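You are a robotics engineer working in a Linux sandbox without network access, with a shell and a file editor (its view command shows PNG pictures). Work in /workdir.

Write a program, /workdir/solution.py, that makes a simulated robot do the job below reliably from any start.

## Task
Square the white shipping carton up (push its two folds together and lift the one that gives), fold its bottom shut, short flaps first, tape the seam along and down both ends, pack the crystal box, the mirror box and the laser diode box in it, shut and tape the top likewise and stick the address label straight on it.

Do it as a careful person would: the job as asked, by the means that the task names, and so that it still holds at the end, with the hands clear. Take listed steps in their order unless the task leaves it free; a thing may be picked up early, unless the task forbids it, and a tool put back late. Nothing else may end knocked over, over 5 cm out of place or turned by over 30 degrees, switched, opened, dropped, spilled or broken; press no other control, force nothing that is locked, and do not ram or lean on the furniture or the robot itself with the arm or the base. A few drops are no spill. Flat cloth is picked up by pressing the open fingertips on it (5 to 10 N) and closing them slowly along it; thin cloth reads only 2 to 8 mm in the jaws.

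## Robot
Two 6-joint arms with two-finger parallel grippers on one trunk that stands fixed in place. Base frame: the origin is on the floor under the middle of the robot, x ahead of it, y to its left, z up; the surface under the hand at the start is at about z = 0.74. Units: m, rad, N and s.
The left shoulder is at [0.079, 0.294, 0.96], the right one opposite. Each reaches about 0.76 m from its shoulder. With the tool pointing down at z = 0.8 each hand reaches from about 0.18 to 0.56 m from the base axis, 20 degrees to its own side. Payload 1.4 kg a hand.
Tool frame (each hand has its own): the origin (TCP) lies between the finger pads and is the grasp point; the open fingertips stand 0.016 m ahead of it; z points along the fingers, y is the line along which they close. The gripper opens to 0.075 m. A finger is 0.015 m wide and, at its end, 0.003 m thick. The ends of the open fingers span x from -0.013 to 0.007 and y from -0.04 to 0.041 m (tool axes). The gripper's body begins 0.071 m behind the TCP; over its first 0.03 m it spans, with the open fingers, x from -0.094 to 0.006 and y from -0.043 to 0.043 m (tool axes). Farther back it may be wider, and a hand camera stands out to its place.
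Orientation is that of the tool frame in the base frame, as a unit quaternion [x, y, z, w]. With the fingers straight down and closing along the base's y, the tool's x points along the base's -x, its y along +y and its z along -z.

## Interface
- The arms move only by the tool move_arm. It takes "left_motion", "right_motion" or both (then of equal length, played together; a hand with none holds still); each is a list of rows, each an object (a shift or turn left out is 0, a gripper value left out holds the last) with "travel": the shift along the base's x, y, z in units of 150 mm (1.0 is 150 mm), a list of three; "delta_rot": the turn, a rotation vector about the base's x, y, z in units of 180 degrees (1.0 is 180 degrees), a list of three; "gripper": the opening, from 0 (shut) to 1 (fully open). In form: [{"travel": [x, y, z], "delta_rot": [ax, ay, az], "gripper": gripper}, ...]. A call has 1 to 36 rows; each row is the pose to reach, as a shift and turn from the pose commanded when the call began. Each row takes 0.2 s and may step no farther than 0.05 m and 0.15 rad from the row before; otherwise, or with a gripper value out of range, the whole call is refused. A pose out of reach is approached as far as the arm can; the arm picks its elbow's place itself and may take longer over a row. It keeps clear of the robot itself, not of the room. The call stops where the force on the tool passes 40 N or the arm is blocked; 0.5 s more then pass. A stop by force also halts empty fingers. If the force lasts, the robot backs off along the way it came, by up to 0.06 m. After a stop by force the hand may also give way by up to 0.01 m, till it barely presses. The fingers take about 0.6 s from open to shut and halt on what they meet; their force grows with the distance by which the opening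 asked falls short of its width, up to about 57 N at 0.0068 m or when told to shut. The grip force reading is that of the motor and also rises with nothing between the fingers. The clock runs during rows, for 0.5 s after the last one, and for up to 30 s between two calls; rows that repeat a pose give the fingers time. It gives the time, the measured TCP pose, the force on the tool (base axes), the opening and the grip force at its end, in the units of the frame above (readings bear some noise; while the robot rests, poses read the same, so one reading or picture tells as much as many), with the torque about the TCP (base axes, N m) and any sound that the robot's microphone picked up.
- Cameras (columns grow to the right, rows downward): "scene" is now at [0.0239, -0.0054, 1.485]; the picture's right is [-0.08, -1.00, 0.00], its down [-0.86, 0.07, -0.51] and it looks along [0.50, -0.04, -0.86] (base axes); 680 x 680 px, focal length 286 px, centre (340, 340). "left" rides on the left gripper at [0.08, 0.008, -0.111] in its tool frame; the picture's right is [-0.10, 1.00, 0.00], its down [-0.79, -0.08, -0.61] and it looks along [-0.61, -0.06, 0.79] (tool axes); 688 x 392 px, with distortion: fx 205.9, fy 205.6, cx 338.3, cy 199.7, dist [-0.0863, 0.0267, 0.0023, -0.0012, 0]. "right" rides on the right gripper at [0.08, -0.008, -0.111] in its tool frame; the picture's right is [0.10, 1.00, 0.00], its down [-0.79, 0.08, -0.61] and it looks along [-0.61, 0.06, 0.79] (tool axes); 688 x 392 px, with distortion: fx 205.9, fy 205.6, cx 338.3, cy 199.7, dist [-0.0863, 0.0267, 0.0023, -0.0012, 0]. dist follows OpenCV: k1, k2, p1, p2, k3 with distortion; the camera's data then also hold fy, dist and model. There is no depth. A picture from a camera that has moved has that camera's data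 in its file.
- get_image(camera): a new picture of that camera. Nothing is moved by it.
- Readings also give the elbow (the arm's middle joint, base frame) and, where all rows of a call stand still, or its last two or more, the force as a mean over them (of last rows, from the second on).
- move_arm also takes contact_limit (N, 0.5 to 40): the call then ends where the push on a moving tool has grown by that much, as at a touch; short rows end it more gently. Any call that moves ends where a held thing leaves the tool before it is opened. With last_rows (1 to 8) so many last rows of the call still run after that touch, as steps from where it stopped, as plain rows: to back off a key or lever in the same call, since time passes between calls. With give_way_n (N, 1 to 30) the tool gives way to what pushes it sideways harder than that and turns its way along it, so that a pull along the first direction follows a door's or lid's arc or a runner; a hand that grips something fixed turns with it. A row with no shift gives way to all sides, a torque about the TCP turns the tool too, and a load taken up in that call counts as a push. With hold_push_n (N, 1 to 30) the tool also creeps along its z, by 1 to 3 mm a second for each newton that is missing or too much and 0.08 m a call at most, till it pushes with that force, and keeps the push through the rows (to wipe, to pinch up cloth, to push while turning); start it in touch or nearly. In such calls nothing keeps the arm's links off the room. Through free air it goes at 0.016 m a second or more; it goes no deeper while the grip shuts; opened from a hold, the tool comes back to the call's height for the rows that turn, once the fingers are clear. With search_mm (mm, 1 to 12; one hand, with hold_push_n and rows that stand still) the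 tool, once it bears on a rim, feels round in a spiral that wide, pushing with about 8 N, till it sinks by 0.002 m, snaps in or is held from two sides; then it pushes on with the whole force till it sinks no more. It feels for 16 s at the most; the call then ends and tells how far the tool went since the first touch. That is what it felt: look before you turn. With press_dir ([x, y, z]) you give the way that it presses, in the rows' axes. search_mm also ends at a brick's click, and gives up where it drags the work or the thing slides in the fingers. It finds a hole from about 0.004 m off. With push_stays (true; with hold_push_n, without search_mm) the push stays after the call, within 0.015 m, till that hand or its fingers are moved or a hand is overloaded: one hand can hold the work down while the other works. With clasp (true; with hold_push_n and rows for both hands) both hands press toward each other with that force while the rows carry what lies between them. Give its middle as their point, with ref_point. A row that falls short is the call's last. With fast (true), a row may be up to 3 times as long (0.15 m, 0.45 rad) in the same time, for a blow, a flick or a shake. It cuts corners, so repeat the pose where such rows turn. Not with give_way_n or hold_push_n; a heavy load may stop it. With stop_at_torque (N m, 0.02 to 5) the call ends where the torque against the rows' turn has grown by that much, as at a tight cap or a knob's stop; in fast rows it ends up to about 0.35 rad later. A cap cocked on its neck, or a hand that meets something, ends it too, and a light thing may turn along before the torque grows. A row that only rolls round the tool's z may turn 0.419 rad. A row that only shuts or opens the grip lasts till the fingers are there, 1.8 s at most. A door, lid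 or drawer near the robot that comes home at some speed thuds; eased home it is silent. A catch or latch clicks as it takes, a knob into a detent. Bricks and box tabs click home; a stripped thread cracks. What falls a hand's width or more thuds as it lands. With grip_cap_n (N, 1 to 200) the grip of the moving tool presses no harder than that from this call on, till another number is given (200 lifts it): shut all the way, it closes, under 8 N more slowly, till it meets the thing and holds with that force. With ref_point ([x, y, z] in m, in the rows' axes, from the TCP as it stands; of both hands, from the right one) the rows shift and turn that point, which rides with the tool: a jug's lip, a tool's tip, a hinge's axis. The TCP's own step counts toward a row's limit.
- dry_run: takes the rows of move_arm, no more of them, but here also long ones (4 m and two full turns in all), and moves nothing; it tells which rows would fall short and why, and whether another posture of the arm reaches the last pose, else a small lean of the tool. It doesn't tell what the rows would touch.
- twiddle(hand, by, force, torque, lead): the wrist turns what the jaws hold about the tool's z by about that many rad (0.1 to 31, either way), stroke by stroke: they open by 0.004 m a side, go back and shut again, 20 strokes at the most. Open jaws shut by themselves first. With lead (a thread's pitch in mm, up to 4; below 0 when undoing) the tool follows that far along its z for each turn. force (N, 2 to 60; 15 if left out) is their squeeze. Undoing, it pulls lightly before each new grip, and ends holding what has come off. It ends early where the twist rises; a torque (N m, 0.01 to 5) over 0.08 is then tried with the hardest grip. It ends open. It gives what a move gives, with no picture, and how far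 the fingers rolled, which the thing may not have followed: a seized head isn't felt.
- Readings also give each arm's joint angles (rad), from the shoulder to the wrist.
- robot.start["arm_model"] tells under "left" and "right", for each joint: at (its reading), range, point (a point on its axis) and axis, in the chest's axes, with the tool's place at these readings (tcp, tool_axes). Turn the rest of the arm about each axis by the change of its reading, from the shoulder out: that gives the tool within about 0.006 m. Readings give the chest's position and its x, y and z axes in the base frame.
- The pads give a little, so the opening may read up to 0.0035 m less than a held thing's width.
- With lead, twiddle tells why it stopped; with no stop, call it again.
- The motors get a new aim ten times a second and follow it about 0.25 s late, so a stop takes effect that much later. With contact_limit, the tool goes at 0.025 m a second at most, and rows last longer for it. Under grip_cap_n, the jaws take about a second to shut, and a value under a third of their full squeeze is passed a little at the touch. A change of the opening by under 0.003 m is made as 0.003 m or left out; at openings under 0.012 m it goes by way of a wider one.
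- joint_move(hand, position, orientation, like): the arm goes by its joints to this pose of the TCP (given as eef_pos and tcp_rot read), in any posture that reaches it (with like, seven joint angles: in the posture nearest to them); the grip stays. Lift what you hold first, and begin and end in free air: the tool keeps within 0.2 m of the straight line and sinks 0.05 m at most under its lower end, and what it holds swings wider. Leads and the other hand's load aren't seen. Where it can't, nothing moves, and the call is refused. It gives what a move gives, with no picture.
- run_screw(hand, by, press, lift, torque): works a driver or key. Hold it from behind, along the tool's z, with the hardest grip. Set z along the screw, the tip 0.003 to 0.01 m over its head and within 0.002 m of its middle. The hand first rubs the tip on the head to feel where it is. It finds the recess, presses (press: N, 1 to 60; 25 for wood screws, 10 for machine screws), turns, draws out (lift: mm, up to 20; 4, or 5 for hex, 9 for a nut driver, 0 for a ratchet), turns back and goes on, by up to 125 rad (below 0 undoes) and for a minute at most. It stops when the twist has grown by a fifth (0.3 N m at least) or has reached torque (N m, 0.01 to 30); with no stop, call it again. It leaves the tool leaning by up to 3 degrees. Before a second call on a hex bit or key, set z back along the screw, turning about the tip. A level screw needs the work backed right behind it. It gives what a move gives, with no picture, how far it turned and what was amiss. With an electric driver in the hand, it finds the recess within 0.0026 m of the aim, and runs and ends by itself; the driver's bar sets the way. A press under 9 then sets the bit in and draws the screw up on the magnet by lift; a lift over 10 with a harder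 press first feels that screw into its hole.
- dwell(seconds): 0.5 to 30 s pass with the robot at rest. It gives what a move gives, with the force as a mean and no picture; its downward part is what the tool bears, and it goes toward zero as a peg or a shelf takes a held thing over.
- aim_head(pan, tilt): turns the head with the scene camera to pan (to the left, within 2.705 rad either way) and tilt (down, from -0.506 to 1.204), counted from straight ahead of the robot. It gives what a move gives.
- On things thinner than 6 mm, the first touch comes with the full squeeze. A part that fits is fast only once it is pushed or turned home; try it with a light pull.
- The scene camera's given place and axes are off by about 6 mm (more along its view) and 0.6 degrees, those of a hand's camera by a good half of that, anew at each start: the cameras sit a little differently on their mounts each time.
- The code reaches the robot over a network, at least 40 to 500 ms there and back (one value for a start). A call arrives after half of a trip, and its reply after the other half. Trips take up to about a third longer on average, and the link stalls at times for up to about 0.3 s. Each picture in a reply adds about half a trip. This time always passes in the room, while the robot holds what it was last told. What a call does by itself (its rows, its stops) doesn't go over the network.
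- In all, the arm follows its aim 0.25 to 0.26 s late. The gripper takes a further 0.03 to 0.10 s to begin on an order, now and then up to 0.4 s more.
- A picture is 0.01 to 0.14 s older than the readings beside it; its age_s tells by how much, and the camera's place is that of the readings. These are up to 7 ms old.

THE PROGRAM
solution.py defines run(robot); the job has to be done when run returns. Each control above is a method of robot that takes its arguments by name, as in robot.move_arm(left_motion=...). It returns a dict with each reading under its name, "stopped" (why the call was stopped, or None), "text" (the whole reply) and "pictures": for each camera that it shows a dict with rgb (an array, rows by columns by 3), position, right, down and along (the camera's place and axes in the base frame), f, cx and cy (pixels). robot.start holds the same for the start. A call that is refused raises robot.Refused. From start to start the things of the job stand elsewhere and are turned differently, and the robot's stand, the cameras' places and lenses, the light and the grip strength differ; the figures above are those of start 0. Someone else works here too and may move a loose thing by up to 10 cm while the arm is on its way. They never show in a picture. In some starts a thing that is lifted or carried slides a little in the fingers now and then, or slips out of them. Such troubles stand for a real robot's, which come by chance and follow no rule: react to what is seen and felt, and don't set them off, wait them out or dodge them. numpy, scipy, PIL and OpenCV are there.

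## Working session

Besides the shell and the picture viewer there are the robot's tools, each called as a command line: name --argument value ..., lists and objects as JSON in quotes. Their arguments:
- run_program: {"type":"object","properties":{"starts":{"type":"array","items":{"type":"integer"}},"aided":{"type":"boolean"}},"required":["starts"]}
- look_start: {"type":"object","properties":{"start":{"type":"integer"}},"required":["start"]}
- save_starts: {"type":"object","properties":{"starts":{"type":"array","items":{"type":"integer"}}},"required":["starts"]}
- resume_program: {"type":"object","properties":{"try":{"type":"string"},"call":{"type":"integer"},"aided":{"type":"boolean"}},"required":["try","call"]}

Start 0 reads:
time_s: 0.0
left_eef_pos: [0.35, 0.1901, 0.9566]
left_tcp_rot: [0.0, 1.0, -0.001, 0.011]
left_wrist_force: [0.1, 0.1, 0.4]
left_moment: [0.03, 0.01, 0.03]
left_finger_gap: 0.075
left_grip_force: 0.0
left_joint angles: [0.319, 0.286, 0.0, 1.585, 1.248, 1.576, 0.321]
left_elbow: [0.15, 0.2697, 1.213]
right_eef_pos: [0.3047, -0.1352, 0.9554]
right_tcp_rot: [0.001, 1.0, 0.001, -0.003]
right_wrist_force: [0.4, -0.7, 0.7]
right_moment: [-0.02, 0.01, 0.02]
right_finger_gap: 0.075
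right_grip_force: 0.1
right_joint angles: [0.517, 0.237, 0.0, 1.658, 1.25, 1.567, 0.518]
right_elbow: [0.131, -0.259, 1.2169]
chest position: [-0.0, 0.0001, 0.96]
chest axes: [[1.0, -0.0004, 0.0], [0.0004, 1.0, 0.0], [0.0, 0.0, 1.0]]
head pan, tilt: [-0.077, 1.04]
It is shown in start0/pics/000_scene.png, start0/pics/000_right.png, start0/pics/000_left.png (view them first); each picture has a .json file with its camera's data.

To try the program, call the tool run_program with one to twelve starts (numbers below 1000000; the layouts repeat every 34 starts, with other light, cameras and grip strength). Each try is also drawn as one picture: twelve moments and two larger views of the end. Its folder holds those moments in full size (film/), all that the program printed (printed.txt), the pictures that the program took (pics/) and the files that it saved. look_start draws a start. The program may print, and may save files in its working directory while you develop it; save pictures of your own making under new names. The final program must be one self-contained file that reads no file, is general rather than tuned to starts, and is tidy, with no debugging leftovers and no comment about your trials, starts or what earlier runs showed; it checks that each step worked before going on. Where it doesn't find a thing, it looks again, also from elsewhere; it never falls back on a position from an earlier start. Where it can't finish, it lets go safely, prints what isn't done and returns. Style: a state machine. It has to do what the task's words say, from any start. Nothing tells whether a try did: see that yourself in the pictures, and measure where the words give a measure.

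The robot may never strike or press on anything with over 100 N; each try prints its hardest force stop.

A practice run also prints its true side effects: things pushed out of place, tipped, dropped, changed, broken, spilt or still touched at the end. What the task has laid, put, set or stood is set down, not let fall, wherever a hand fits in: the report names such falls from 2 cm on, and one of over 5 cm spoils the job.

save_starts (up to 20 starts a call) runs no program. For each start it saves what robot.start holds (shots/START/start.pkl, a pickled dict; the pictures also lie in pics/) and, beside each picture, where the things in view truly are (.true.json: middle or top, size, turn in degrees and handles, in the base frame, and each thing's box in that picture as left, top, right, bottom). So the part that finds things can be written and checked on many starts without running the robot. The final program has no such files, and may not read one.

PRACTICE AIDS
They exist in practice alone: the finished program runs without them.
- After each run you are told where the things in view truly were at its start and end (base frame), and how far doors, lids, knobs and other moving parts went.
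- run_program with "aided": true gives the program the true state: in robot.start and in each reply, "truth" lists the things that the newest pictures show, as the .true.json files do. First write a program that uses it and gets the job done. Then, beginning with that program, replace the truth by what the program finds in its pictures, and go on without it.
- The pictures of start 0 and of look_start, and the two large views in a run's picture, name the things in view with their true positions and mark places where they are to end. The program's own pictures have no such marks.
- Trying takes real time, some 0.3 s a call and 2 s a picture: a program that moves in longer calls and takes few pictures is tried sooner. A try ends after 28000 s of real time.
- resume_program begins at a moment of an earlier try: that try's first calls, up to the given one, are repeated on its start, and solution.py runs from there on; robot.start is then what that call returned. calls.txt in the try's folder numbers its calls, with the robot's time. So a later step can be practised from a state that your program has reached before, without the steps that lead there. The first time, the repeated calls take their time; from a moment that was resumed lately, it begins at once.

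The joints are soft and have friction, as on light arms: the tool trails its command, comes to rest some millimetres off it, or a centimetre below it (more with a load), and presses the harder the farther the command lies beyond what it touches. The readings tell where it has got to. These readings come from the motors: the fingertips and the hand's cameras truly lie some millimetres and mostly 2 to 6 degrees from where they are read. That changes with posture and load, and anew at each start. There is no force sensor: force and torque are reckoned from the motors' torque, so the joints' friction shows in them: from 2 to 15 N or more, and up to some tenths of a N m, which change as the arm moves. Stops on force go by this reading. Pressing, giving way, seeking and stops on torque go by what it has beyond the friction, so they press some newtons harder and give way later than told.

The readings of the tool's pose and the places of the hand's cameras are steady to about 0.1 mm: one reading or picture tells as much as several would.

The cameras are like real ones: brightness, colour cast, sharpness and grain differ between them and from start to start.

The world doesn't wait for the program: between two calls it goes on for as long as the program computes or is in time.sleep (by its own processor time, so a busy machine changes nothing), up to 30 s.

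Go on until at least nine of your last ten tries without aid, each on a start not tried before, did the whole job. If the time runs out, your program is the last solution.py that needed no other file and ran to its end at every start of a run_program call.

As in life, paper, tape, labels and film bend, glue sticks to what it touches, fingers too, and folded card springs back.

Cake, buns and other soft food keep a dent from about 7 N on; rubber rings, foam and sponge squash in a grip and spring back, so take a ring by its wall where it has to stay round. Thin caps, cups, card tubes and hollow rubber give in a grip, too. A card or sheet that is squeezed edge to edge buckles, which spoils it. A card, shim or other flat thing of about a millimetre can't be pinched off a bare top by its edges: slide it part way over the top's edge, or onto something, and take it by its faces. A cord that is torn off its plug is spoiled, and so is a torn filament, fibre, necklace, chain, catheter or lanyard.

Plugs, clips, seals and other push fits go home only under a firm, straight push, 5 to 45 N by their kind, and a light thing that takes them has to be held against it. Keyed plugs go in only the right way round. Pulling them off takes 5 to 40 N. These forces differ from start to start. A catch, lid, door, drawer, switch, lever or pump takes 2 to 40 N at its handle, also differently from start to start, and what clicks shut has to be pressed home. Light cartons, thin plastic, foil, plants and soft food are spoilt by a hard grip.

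```bash
cd /workdir; ls -laR . | head -50; cat start0/pics/*.json; nproc; free -g; python3 -V; pip list 2>/dev/null
```

```text
.:
total 16
drwxr-xr-x  4 agent agent 4096 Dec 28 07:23 .
drwxr-xr-x 22 root  root  4096 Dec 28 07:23 ..
drwxr-xr-x  2 agent agent 4096 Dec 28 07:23 pics
drwxr-xr-x  3 agent agent 4096 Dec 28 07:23 start0

./pics:
total 8
drwxr-xr-x 2 agent agent 4096 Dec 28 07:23 .
drwxr-xr-x 4 agent agent 4096 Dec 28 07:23 ..

./start0:
total 12
drwxr-xr-x 3 agent agent 4096 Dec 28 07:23 .
drwxr-xr-x 4 agent agent 4096 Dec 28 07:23 ..
drwxr-xr-x 2 agent agent 4096 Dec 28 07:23 pics

./start0/pics:
total 1296
drwxr-xr-x 2 agent agent   4096 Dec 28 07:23 .
drwxr-xr-x 3 agent agent   4096 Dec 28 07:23 ..
-rw-r--r-- 1 agent agent    276 Jan  1  1970 000_left.json
-rw-r--r-- 1 agent agent 348537 Jan  1  1970 000_left.png
-rw-r--r-- 1 agent agent    277 Jan  1  1970 000_right.json
-rw-r--r-- 1 agent agent 423829 Jan  1  1970 000_right.png
-rw-r--r-- 1 agent agent    196 Jan  1  1970 000_scene.json
-rw-r--r-- 1 agent agent 527684 Jan  1  1970 000_scene.png
{"position": [0.267, 0.1978, 1.0651], "right": [0.0968, 0.9954, 0.0008], "down": [0.7732, -0.0757, 0.6296], "along": [0.6267, -0.0602, -0.777], "f": 205.9, "cx": 338.3, "cy": 199.7, "fy": 205.6, "dist": [-0.0863, 0.0267, 0.0023, -0.0012, 0], "model": "radial", "age_s": 0.139}{"position": [0.2254, -0.1435, 1.0662], "right": [-0.0964, 0.9953, 0.0028], "down": [0.7896, 0.0747, 0.6092], "along": [0.6061, 0.0609, -0.793], "f": 205.9, "cx": 338.3, "cy": 199.7, "fy": 205.6, "dist": [-0.0863, 0.0267, 0.0023, -0.0012, 0], "model": "radial", "age_s": 0.124}{"position": [0.0239, -0.0054, 1.485], "right": [-0.0778, -0.997, 0.0], "down": [-0.86, 0.0671, -0.5059], "along": [0.5044, -0.0394, -0.8626], "f": 285.5, "cx": 340.0, "cy":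 340.0, "age_s": 0.122}2
               total        used        free      shared  buff/cache   available
Mem:               3           0           3           0           0           3
Swap:              0           0           0
Python 3.13.15
```

View /workdir/start0/pics/000_scene.png

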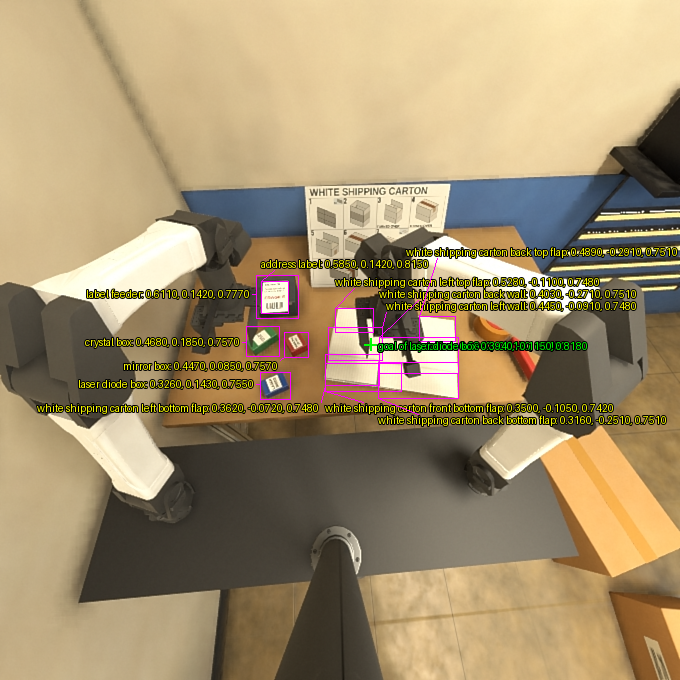

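View /workdir/start0/pics/000_left.png

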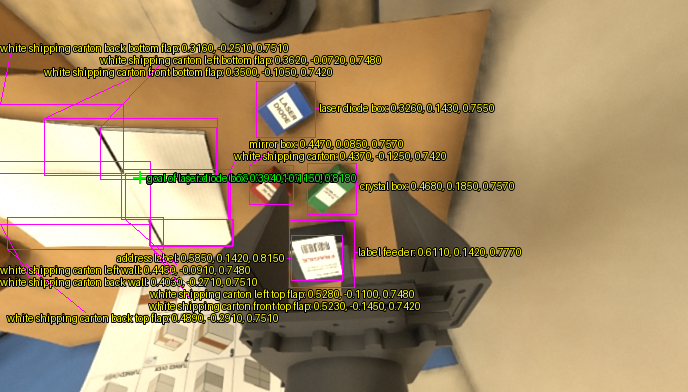

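View /workdir/start0/pics/000_right.png

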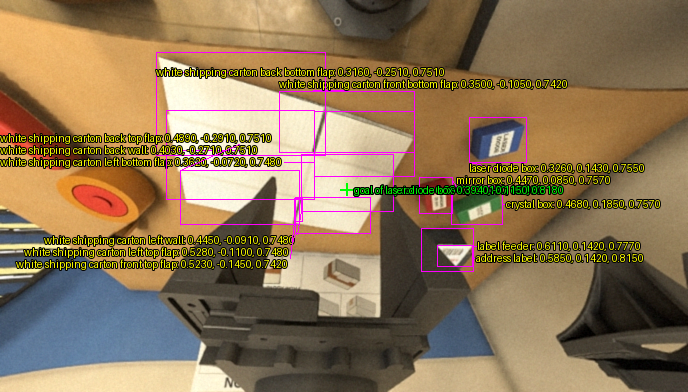

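save_starts --starts '[0,1,2,3,4,5,6,7,8,9,10,11,12,13,14,15,16,17,18,19]'

```text
shots/0: start.pkl, pics/000_scene.true.json, pics/000_right.true.json, pics/000_left.true.json
shots/1: start.pkl, pics/000_scene.true.json, pics/000_right.true.json, pics/000_left.true.json
shots/2: start.pkl, pics/000_scene.true.json, pics/000_right.true.json, pics/000_left.true.json
shots/3: start.pkl, pics/000_scene.true.json, pics/000_right.true.json, pics/000_left.true.json
shots/4: start.pkl, pics/000_scene.true.json, pics/000_right.true.json, pics/000_left.true.json
shots/5: start.pkl, pics/000_scene.true.json, pics/000_right.true.json, pics/000_left.true.json
shots/6: start.pkl, pics/000_scene.true.json, pics/000_right.true.json, pics/000_left.true.json
shots/7: start.pkl, pics/000_scene.true.json, pics/000_right.true.json, pics/000_left.true.json
shots/8: start.pkl, pics/000_scene.true.json, pics/000_right.true.json, pics/000_left.true.json
shots/9: start.pkl, pics/000_scene.true.json, pics/000_right.true.json, pics/000_left.true.json
shots/10: start.pkl, pics/000_scene.true.json, pics/000_right.true.json, pics/000_left.true.json
shots/11: start.pkl, pics/000_scene.true.json, pics/000_right.true.json, pics/000_left.true.json
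shots/12: start.pkl, pics/000_scene.true.json, pics/000_right.true.json, pics/000_left.true.json
shots/13: start.pkl, pics/000_scene.true.json, pics/000_right.true.json, pics/000_left.true.json
shots/14: start.pkl, pics/000_scene.true.json, pics/000_right.true.json, pics/000_left.true.json
shots/15: start.pkl, pics/000_scene.true.json, pics/000_right.true.json, pics/000_left.true.json
shots/16: start.pkl, pics/000_scene.true.json, pics/000_right.true.json, pics/000_left.true.json
shots/17: start.pkl, pics/000_scene.true.json, pics/000_right.true.json, pics/000_left.true.json
shots/18: start.pkl, pics/000_scene.true.json, pics/000_right.true.json, pics/000_left.true.json
shots/19: start.pkl, pics/000_scene.true.json, pics/000_right.true.json, pics/000_left.true.json
```

look_start --start 1

```text
time_s: 0.0
left_eef_pos: [0.3118, 0.1171, 0.955]
left_tcp_rot: [0.002, 1.0, 0.0, -0.002]
left_wrist_force: [0.1, 0.1, -0.3]
left_moment: [-0.02, 0.02, 0.02]
left_finger_gap: 0.075
left_grip_force: 0.0
left_joint angles: [0.553, 0.295, 0.0, 1.585, 1.265, 1.567, 0.55]
left_elbow: [0.1431, 0.249, 1.2131]
right_eef_pos: [0.3084, -0.1257, 0.9546]
right_tcp_rot: [-0.001, 1.0, 0.001, -0.002]
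right_wrist_force: [0.5, -0.2, 0.4]
right_moment: [0.02, 0.02, -0.01]
right_finger_gap: 0.075
right_grip_force: 0.0
right_joint angles: [0.536, 0.267, 0.0, 1.621, 1.253, 1.566, 0.534]
right_elbow: [0.137, -0.2539, 1.2149]
chest position: [0.0001, -0.0, 0.9601]
chest axes: [[1.0, -0.0004, 0.0], [0.0004, 1.0, 0.0], [0.0, 0.0, 1.0]]
head pan, tilt: [-0.012, 0.942]
pictures: runs/002_start1/pics/000_scene.png, runs/002_start1/pics/000_right.png, runs/002_start1/pics/000_left.png
```

```bash
cd /workdir; ls -R shots/0 runs; cat shots/0/pics/000_scene.true.json; echo; python3 -c "
import pickle
d=pickle.load(open('shots/0/start.pkl','rb'))
for k,v in d.items():
    if k!='pictures': print(k,repr(v))
print({k:{a:(b if a!='rgb' else b.shape) for a,b in v.items()} for k,v in d['pictures'].items()})
"; python3 -c "import numpy,scipy,cv2,PIL;print(numpy.__version__,scipy.__version__,cv2.__version__,PIL.__version__)"; python3 -c "import matplotlib"; python3 -c "import mujoco"; which gcc g++
```

```text
runs:
002_start1

runs/002_start1:
pics

runs/002_start1/pics:
000_left.json
000_left.png
000_right.json
000_right.png
000_scene.json
000_scene.png

shots/0:
pics
start.pkl

shots/0/pics:
000_left.json
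000_left.png
000_left.true.json
000_right.json
000_right.png
000_right.true.json
000_scene.json
000_scene.png
000_scene.true.json
{"time_s": 0.0, "things": [{"name": "white shipping carton", "centre": [0.437, -0.125, 0.742], "size": [0.22, 0.101, 0.004], "yaw": -103.0, "tilt": 0, "foot_top_z": [0.74, 0.743]}, {"name": "crystal box", "centre": [0.468, 0.185, 0.757], "size": [0.04, 0.085, 0.035], "yaw": 37.0, "tilt": 0, "foot_top_z": [0.74, 0.775], "box": [246, 326, 279, 356]}, {"name": "white shipping carton inside", "top": [0.394, -0.115, 0.818], "size": [0.208, 0.138], "yaw": -103.0}, {"name": "mirror box", "centre": [0.447, 0.085, 0.757], "size": [0.05, 0.05, 0.035], "yaw": 26.0, "tilt": 0, "foot_top_z": [0.74, 0.775], "box": [284, 332, 308, 357]}, {"name": "laser diode box", "centre": [0.326, 0.143, 0.755], "size": [0.045, 0.065, 0.03], "yaw": 22.0, "tilt": 0, "foot_top_z": [0.74, 0.77], "box": [260, 372, 290, 399]}, {"name": "address label", "centre": [0.585, 0.142, 0.815], "size": [0.076, 0.114, 0.0], "yaw": -89.0, "tilt": 0, "foot_top_z": [0.814, 0.816], "box": [261, 281, 288, 313]}, {"name": "white shipping carton front bottom flap", "centre": [0.35, -0.105, 0.742], "handles": [[0.33, -0.063, 0.742]], "moves": "turns", "axis": [0.23, 0.97, 0.0], "pivot": [0.388, -0.113, 0.742], "now": 0.0, "shut_open": [90.0, 0.0], "box": [325, 363, 401, 391]}, {"name": "white shipping carton left bottom flap", "centre": [0.362, -0.072, 0.748], "handles": [[0.328, -0.088, 0.749]], "moves": "turns", "axis": [-0.23, -0.97, 0.03], "pivot": [0.399, -0.08, 0.748], "now": 0.0, "shut_open": [90.0, 0.0], "box": [325, 354, 379, 385]}, {"name": "white shipping carton back bottom flap", "centre": [0.316, -0.251, 0.751], "handles": [[0.279, -0.279, 0.751]], "moves": "turns", "axis": [-0.23, -0.97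, 0.0], "pivot": [0.354, -0.259, 0.751], "now": 0.0, "shut_open": [90.0, 0.0], "box": [378, 362, 458, 398]}, {"name": "white shipping carton left wall", "centre": [0.445, -0.091, 0.748], "moves": "turns", "axis": [-0.97, 0.23, 0.0], "pivot": [0.428, -0.164, 0.749], "now": 2.0, "shut_open": [90.0, 0.0], "box": [328, 327, 382, 360]}, {"name": "white shipping carton back wall", "centre": [0.403, -0.271, 0.751], "moves": "turns", "axis": [-0.97, 0.23, 0.0], "pivot": [0.378, -0.378, 0.749], "now": 178.0, "shut_open": [90.0, 0.0], "box": [379, 337, 458, 373]}, {"name": "white shipping carton left top flap", "centre": [0.528, -0.11, 0.748], "handles": [[0.557, -0.117, 0.748]], "moves": "turns", "axis": [0.23, 0.97, -0.03], "pivot": [0.49, -0.101, 0.748], "now": 0.0, "shut_open": [90.0, 0.0], "box": [335, 308, 373, 332]}, {"name": "white shipping carton front top flap", "centre": [0.523, -0.145, 0.742], "handles": [[0.552, -0.152, 0.742]], "moves": "turns", "axis": [-0.23, -0.97, 0.0], "pivot": [0.486, -0.137, 0.742], "now": 0.0, "shut_open": [90.0, 0.0]}, {"name": "white shipping carton back top flap", "centre": [0.489, -0.291, 0.751], "handles": [[0.518, -0.298, 0.751]], "moves": "turns", "axis": [0.23, 0.97, 0.0], "pivot": [0.452, -0.282, 0.751], "now": 0.0, "shut_open": [90.0, 0.0], "box": [419, 316, 455, 341]}, {"name": "label feeder", "centre": [0.611, 0.142, 0.777], "size": [0.12, 0.118, 0.075], "yaw": -89.0, "tilt": 0, "foot_top_z": [0.74, 0.815], "box": [256, 275, 298, 318]}]}
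stopped None
text 'time_s: 0.0\nleft_eef_pos: [0.35, 0.1901, 0.9566]\nleft_tcp_rot: [0.0, 1.0, -0.001, 0.011]\nleft_wrist_force: [0.1, 0.1, 0.4]\nleft_moment: [0.03, 0.01, 0.03]\nleft_finger_gap: 0.075\nleft_grip_force: 0.0\nleft_joint angles: [0.319, 0.286, 0.0, 1.585, 1.248, 1.576, 0.321]\nleft_elbow: [0.15, 0.2697, 1.213]\nright_eef_pos: [0.3047, -0.1352, 0.9554]\nright_tcp_rot: [0.001, 1.0, 0.001, -0.003]\nright_wrist_force: [0.4, -0.7, 0.7]\nright_moment: [-0.02, 0.01, 0.02]\nright_finger_gap: 0.075\nright_grip_force: 0.1\nright_joint angles: [0.517, 0.237, 0.0, 1.658, 1.25, 1.567, 0.518]\nright_elbow: [0.131, -0.259, 1.2169]\nchest position: [-0.0, 0.0001, 0.96]\nchest axes: [[1.0, -0.0004, 0.0], [0.0004, 1.0, 0.0], [0.0, 0.0, 1.0]]\nhead pan, tilt: [-0.077, 1.04]'
time_s 0.0
left_eef_pos [0.35, 0.1901, 0.9566]
left_tcp_rot [0.0, 1.0, -0.001, 0.011]
left_wrist_force [0.1, 0.1, 0.4]
left_moment [0.03, 0.01, 0.03]
left_finger_gap 0.075
left_grip_force 0.0
left_joint angles [0.319, 0.286, 0.0, 1.585, 1.248, 1.576, 0.321]
left_elbow [0.15, 0.2697, 1.213]
right_eef_pos [0.3047, -0.1352, 0.9554]
right_tcp_rot [0.001, 1.0, 0.001, -0.003]
right_wrist_force [0.4, -0.7, 0.7]
right_moment [-0.02, 0.01, 0.02]
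right_finger_gap 0.075
right_grip_force 0.1
right_joint angles [0.517, 0.237, 0.0, 1.658, 1.25, 1.567, 0.518]
right_elbow [0.131, -0.259, 1.2169]
chest position [-0.0, 0.0001, 0.96]
chest axes [[1.0, -0.0004, 0.0], [0.0004, 1.0, 0.0], [0.0, 0.0, 1.0]]
head pan, tilt [-0.077, 1.04]
arm_model {'left': {'at': [0.31974, 0.28658, 0.0, 1.58476, 1.24878, 1.57533, 0.32027], 'range': [[-2.58309, 3.01942], [-1.53589, 2.05949], [0.0, 0.0], [0.03491, 3.05433], [-1.53589, 1.53589], [0.03491, 3.10669], [-2.05949, 2.05949]], 'point': [[0.06, 0.3, -0.0409], [0.079, 0.2937, 0.0], [0.079, 0.2937, 0.0], [0.1498, 0.2702, 0.2532], [0.3888, 0.1911, 0.238], [0.4278, 0.1782, 0.1649], [0.3911, 0.1905, 0.1287]], 'axis': [[0.0, 0.0, -1.0], [0.3143, 0.9493, 0.0], [0.0, 0.0, 0.0], [0.3143, 0.9493, 0.0], [0.3143, 0.9493, 0.0], [0.9491, -0.3142, 0.0214], [-0.0217, 0.0024, 0.9998]], 'slides': [False, False, False, False, False, False, False], 'tcp': [0.35, 0.1902, -0.0032], 'tool_axes': [[-0.9998, -0.0006, -0.0217], [-0.0006, 1.0, -0.0024], [0.0217, -0.0024, -0.9998]]}, 'right': {'at': [0.51697, 0.23719, 0.0, 1.65806, 1.24966, 1.56748, 0.51819], 'range': [[-2.58309, 3.01942], [-1.53589, 2.05949], [0.0, 0.0], [0.03491, 3.05433], [-1.53589, 1.53589], [0.03491, 3.10669], [-2.05949, 2.05949]], 'point': [[0.06, -0.3, -0.0409], [0.0774, -0.2901, 0.0], [0.0774, -0.2901, 0.0], [0.1313, -0.2594, 0.2566], [0.3498, -0.1352, 0.2354], [0.3839, -0.1158, 0.1612], [0.3494, -0.1353, 0.1261]], 'axis': [[0.0, 0.0, 1.0], [-0.4942, 0.8693, 0.0], [0.0, 0.0, 0.0], [-0.4942, 0.8693, 0.0], [-0.4942, 0.8693, 0.0], [-0.8693, -0.4942, 0.0033], [-0.0045, 0.0012, -1.0]], 'slides': [False, False, False, False, False, False, False], 'tcp': [0.3049, -0.1351, -0.0047], 'tool_axes': [[-1.0, 0.0012, 0.0045], [0.0012, 1.0, 0.0012], [-0.0045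, 0.0012, -1.0]]}}
{'scene': {'position': array([ 0.0239, -0.0054,  1.485 ]), 'right': array([-0.0778, -0.997 ,  0.    ]), 'down': array([-0.86  ,  0.0671, -0.5059]), 'along': array([ 0.5044, -0.0394, -0.8626]), 'f': 285.5, 'cx': 340.0, 'cy': 340.0, 'age_s': 0.122, 'rgb': (680, 680, 3)}, 'right': {'position': array([ 0.2254, -0.1435,  1.0662]), 'right': array([-0.0964,  0.9953,  0.0028]), 'down': array([0.7896, 0.0747, 0.6092]), 'along': array([ 0.6061,  0.0609, -0.793 ]), 'f': 205.9, 'cx': 338.3, 'cy': 199.7, 'fy': 205.6, 'dist': array([-0.0863,  0.0267,  0.0023, -0.0012,  0.    ]), 'model': 'radial', 'age_s': 0.124, 'rgb': (392, 688, 3)}, 'left': {'position': array([0.267 , 0.1978, 1.0651]), 'right': array([9.680e-02, 9.954e-01, 8.000e-04]), 'down': array([ 0.7732, -0.0757,  0.6296]), 'along': array([ 0.6267, -0.0602, -0.777 ]), 'f': 205.9, 'cx': 338.3, 'cy': 199.7, 'fy': 205.6, 'dist': array([-0.0863,  0.0267,  0.0023, -0.0012,  0.    ]), 'model': 'radial', 'age_s': 0.139, 'rgb': (392, 688, 3)}}
2.3.5 1.16.1 4.12.0 12.3.0Traceback (most recent call last):
  File "<string>", line 1, in <module>
    import matplotlib
ModuleNotFoundError: No module named 'matplotlib'
which: no gcc in (/usr/local/sbin:/usr/local/bin:/usr/sbin:/usr/bin:/sbin:/bin)
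which: no g++ in (/usr/local/sbin:/usr/local/bin:/usr/sbin:/usr/bin:/sbin:/bin)
```

View /workdir/runs/002_start1/pics/000_scene.png

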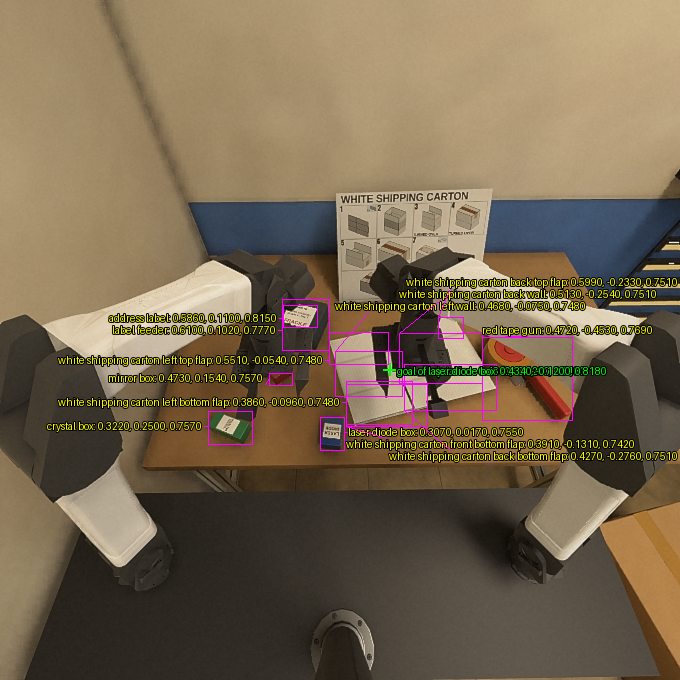

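save_starts --starts '[20,21,22,23,24,25,26,27,28,29,30,31,32,33]'

```text
shots/20: start.pkl, pics/000_scene.true.json, pics/000_right.true.json, pics/000_left.true.json
shots/21: start.pkl, pics/000_scene.true.json, pics/000_right.true.json, pics/000_left.true.json
shots/22: start.pkl, pics/000_scene.true.json, pics/000_right.true.json, pics/000_left.true.json
shots/23: start.pkl, pics/000_scene.true.json, pics/000_right.true.json, pics/000_left.true.json
shots/24: start.pkl, pics/000_scene.true.json, pics/000_right.true.json, pics/000_left.true.json
shots/25: start.pkl, pics/000_scene.true.json, pics/000_right.true.json, pics/000_left.true.json
shots/26: start.pkl, pics/000_scene.true.json, pics/000_right.true.json, pics/000_left.true.json
shots/27: start.pkl, pics/000_scene.true.json, pics/000_right.true.json, pics/000_left.true.json
shots/28: start.pkl, pics/000_scene.true.json, pics/000_right.true.json, pics/000_left.true.json
shots/29: start.pkl, pics/000_scene.true.json, pics/000_right.true.json, pics/000_left.true.json
shots/30: start.pkl, pics/000_scene.true.json, pics/000_right.true.json, pics/000_left.true.json
shots/31: start.pkl, pics/000_scene.true.json, pics/000_right.true.json, pics/000_left.true.json
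shots/32: start.pkl, pics/000_scene.true.json, pics/000_right.true.json, pics/000_left.true.json
shots/33: start.pkl, pics/000_scene.true.json, pics/000_right.true.json, pics/000_left.true.json
```

```bash
cd /workdir; python3 -c "import mujoco; print(mujoco.__version__)"; cat > tab.py <<'E'
import json,pickle,glob
for s in range(34):
    T={}
    for c in ['scene','left','right']:
        try:
            for t in json.load(open(f'shots/{s}/pics/000_{c}.true.json'))['things']: T.setdefault(t['name'],t)
        except Exception as e: pass
    o=f'{s:2d}'
    for n in T:
        t=T[n]
        if 'flap' in n or 'wall' in n or 'inside' in n or 'address' in n: continue
        c=t.get('centre')
        o+=f" |{n.split()[-2][:4]} {c[0]:.2f} {c[1]:.2f} {t.get('yaw'):.0f}"
    print(o)
    if s<3: print([ (n,T[n].get('size')) for n in T if 'size' in T[n]])
E
python3 tab.py
```

```text
3.10.0
 0 |ship 0.44 -0.12 -103 |crys 0.47 0.18 37 |mirr 0.45 0.09 26 |diod 0.33 0.14 22 |labe 0.61 0.14 -89
[('white shipping carton', [0.22, 0.101, 0.004]), ('crystal box', [0.04, 0.085, 0.035]), ('white shipping carton inside', [0.208, 0.138]), ('mirror box', [0.05, 0.05, 0.035]), ('laser diode box', [0.045, 0.065, 0.03]), ('address label', [0.076, 0.114, 0.0]), ('label feeder', [0.12, 0.118, 0.075])]
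 1 |ship 0.48 -0.11 -76 |crys 0.32 0.25 158 |mirr 0.47 0.15 129 |diod 0.31 0.02 83 |labe 0.61 0.10 -108 |tape 0.47 -0.45 19
[('white shipping carton', [0.22, 0.101, 0.004]), ('crystal box', [0.04, 0.085, 0.035]), ('white shipping carton inside', [0.208, 0.138]), ('mirror box', [0.05, 0.05, 0.035]), ('laser diode box', [0.045, 0.065, 0.03]), ('address label', [0.076, 0.114, 0.0]), ('label feeder', [0.12, 0.118, 0.075]), ('red tape gun', [0.307, 0.125, 0.058])]Traceback (most recent call last):
  File "/workdir/tab.py", line 13, in <module>
    o+=f" |{n.split()[-2][:4]} {c[0]:.2f} {c[1]:.2f} {t.get('yaw'):.0f}"
            ~~~~~~~~~^^^^
IndexError: list index out of range
```

```bash
cd /workdir; cat > tab.py <<'E'
import json,pickle,glob
sizes={}
for s in range(34):
    T={}
    for c in ['scene','left','right']:
        try:
            for t in json.load(open(f'shots/{s}/pics/000_{c}.true.json'))['things']: T.setdefault(t['name'],t)
        except Exception as e: pass
    o=f'{s:2d}'
    for n in sorted(T):
        t=T[n]
        if 'size' in t: sizes.setdefault(n,set()).add(tuple(t['size']))
        if 'flap' in n or 'wall' in n or 'inside' in n or 'address' in n: continue
        c=t.get('centre')
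        o+=f" |{n.replace('white ','').replace('red ','')[:7]} {c[0]:.2f} {c[1]:.2f} {t.get('yaw'):.0f}"
    print(o)
for k,v in sizes.items(): print(k,v)
E
python3 tab.py
python3 - <<'E'
from PIL import Image
ims=[Image.open(f'/workdir/shots/{s}/pics/000_scene.png').crop((120,150,620,500)) for s in range(34)]
for k in range(3):
    W=Image.new('RGB',(2000,1050))
    for i,im in enumerate(ims[k*12:k*12+12]): W.paste(im,((i%4)*500,(i//4)*350))
    W.save(f'/workdir/pics/sheet{k}.png')
E
```

```text
 0 |crystal 0.47 0.18 37 |label f 0.61 0.14 -89 |laser d 0.33 0.14 22 |mirror  0.45 0.09 26 |shippin 0.44 -0.12 -103
 1 |crystal 0.32 0.25 158 |label f 0.61 0.10 -108 |laser d 0.31 0.02 83 |mirror  0.47 0.15 129 |tape gu 0.47 -0.45 19 |shippin 0.48 -0.11 -76
 2 |crystal 0.49 0.11 2 |label f 0.59 -0.12 -139 |laser d 0.35 -0.09 -66 |leaflet 0.45 -0.64 -136 |mirror  0.48 -0.05 -175
 3 |crystal 0.42 0.20 -83 |laser d 0.47 0.29 -76 |mirror  0.51 0.11 -53
 4 |crystal 0.37 0.12 -167 |label f 0.55 0.13 -103 |laser d 0.46 0.25 -8 |mirror  0.28 -0.00 -119
 5 |crystal 0.31 0.12 116 |label f 0.53 0.17 -90 |laser d 0.38 0.33 46 |mirror  0.42 0.13 -150 |shippin 0.41 -0.04 -90
 6 |crystal 0.38 0.24 105 |label f 0.60 0.16 -103 |laser d 0.31 0.13 -134 |mirror  0.39 0.12 -168 |shippin 0.49 -0.07 -97
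 7 |crystal 0.40 0.22 116 |label f 0.63 0.11 -88 |laser d 0.51 0.28 -29 |mirror  0.42 0.33 -42 |tape gu 0.48 -0.47 33 |shippin 0.38 -0.10 -75
 8 |crystal 0.42 0.29 -51 |label f 0.58 0.12 -83 |laser d 0.36 0.19 -13 |mirror  0.34 0.07 -61 |shippin 0.45 -0.09 -88
 9 |crystal 0.35 0.26 -124 |label f 0.47 0.23 -89 |laser d 0.26 0.19 9 |leaflet 0.70 -0.01 -98 |mirror  0.54 0.34 -179 |shippin 0.32 0.01 -84
10 |crystal 0.46 0.28 -68 |label f 0.61 0.18 -65 |laser d 0.36 0.20 -74 |mirror  0.45 0.17 85 |shippin 0.45 -0.04 -84
11 |crystal 0.37 0.24 -42 |label f 0.68 0.13 -120 |laser d 0.40 0.08 -15 |mirror  0.53 0.13 144 |tape gu 0.50 -0.46 24 |shippin 0.45 -0.10 -61
12 |crystal 0.44 0.26 11 |label f 0.60 0.15 -72 |laser d 0.44 0.13 172 |mirror  0.35 0.08 -89 |tape gu 0.47 -0.48 24
13 |crystal 0.40 0.21 -114 |label f 0.62 0.12 -111 |laser d 0.34 0.06 -13 |mirror  0.48 0.13 23
14 |crystal 0.29 0.22 78 |label f 0.56 0.15 -97 |laser d 0.23 0.04 -24 |mirror  0.38 0.07 -153 |tape gu 0.42 -0.45 5 |shippin 0.35 -0.10 -78
15 |crystal 0.38 0.18 -33 |label f 0.44 0.32 -95 |laser d 0.23 0.19 171 |mirror  0.25 0.40 21 |tape gu 0.34 -0.36 -10 |shippin 0.31 -0.03 -68
16 |crystal 0.36 -0.05 149 |label f 0.62 0.17 -90 |laser d 0.44 0.24 61 |mirror  0.46 0.10 -125
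17 |crystal 0.45 0.23 172 |label f 0.65 0.21 -103 |laser d 0.37 0.33 4 |mirror  0.36 0.20 110 |shippin 0.45 0.01 -61
18 |crystal 0.50 0.32 172 |label f 0.53 0.16 -91 |laser d 0.35 0.20 -171 |mirror  0.41 0.10 162 |shippin 0.45 -0.11 16
19 |crystal 0.38 0.08 -38 |label f 0.65 0.10 -90 |laser d 0.48 0.21 -70 |mirror  0.51 0.04 -86 |tape gu 0.54 -0.45 17
20 |crystal 0.32 0.21 171 |label f 0.60 0.12 -105 |laser d 0.46 0.20 42 |mirror  0.37 0.12 -10 |shippin 0.41 -0.11 -88
21 |crystal 0.46 0.38 -109 |label f 0.47 0.21 -92 |laser d 0.24 0.26 -59 |leaflet 0.68 -0.01 -92 |mirror  0.35 0.24 -78 |shippin 0.34 -0.02 -62
22 |crystal 0.34 0.06 5 |label f 0.57 0.24 -89 |laser d 0.40 0.18 -122 |mirror  0.47 0.06 162
23 |crystal 0.35 0.32 160 |label f 0.56 0.26 -91 |laser d 0.28 0.20 -55 |leaflet 0.68 -0.06 -87 |mirror  0.44 0.24 -12 |shippin 0.40 -0.00 -113
24 |crystal 0.34 0.31 72 |label f 0.52 0.17 -76 |laser d 0.23 0.18 152 |mirror  0.39 0.20 -175 |shippin 0.32 0.00 -69
25 |crystal 0.40 0.15 -160 |label f 0.71 0.10 -83 |laser d 0.50 0.27 18 |mirror  0.55 0.17 -31
26 |crystal 0.47 0.25 133 |label f 0.61 0.08 -111 |laser d 0.33 0.06 -135 |mirror  0.31 0.16 -72 |tape gu 0.51 -0.51 -13 |shippin 0.43 -0.15 -80
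27 |crystal 0.45 0.30 -175 |label f 0.61 0.12 -94 |laser d 0.40 0.11 3 |mirror  0.32 0.20 174
28 |crystal 0.42 0.22 -127 |label f 0.70 0.12 -98 |laser d 0.42 0.09 -60 |mirror  0.56 0.13 83
29 |crystal 0.40 0.27 -15 |label f 0.63 0.08 -97 |laser d 0.39 0.07 -96 |mirror  0.52 0.24 -128 |tape gu 0.46 -0.41 -9 |shippin 0.39 -0.16 -10
30 |crystal 0.41 0.22 -165 |label f 0.63 0.09 -103 |laser d 0.43 0.10 -30 |mirror  0.33 0.18 -108 |tape gu 0.45 -0.48 4 |shippin 0.46 -0.09 -83
31 |crystal 0.36 0.35 121 |label f 0.45 0.21 -77 |laser d 0.27 0.23 53 |mirror  0.58 0.30 22 |tape gu 0.39 -0.36 5 |shippin 0.37 -0.02 -74
32 |crystal 0.41 0.09 -82 |label f 0.59 0.13 -126 |laser d 0.32 0.11 7 |mirror  0.45 0.20 65
33 |crystal 0.47 -0.04 -64 |laser d 0.55 0.16 34 |leaflet 0.54 -0.51 -135 |mirror  0.41 0.02 141 |tape gu 0.17 -0.48 -16
address label {(0.076, 0.114, 0.0)}
crystal box {(0.04, 0.085, 0.035)}
label feeder {(0.12, 0.118, 0.075)}
laser diode box {(0.045, 0.065, 0.03)}
mirror box {(0.05, 0.05, 0.035)}
white shipping carton {(0.22, 0.101, 0.004)}
white shipping carton inside {(0.208, 0.138)}
red tape gun {(0.307, 0.125, 0.058)}
leaflet {(0.42, 0.193, 0.265)}
```

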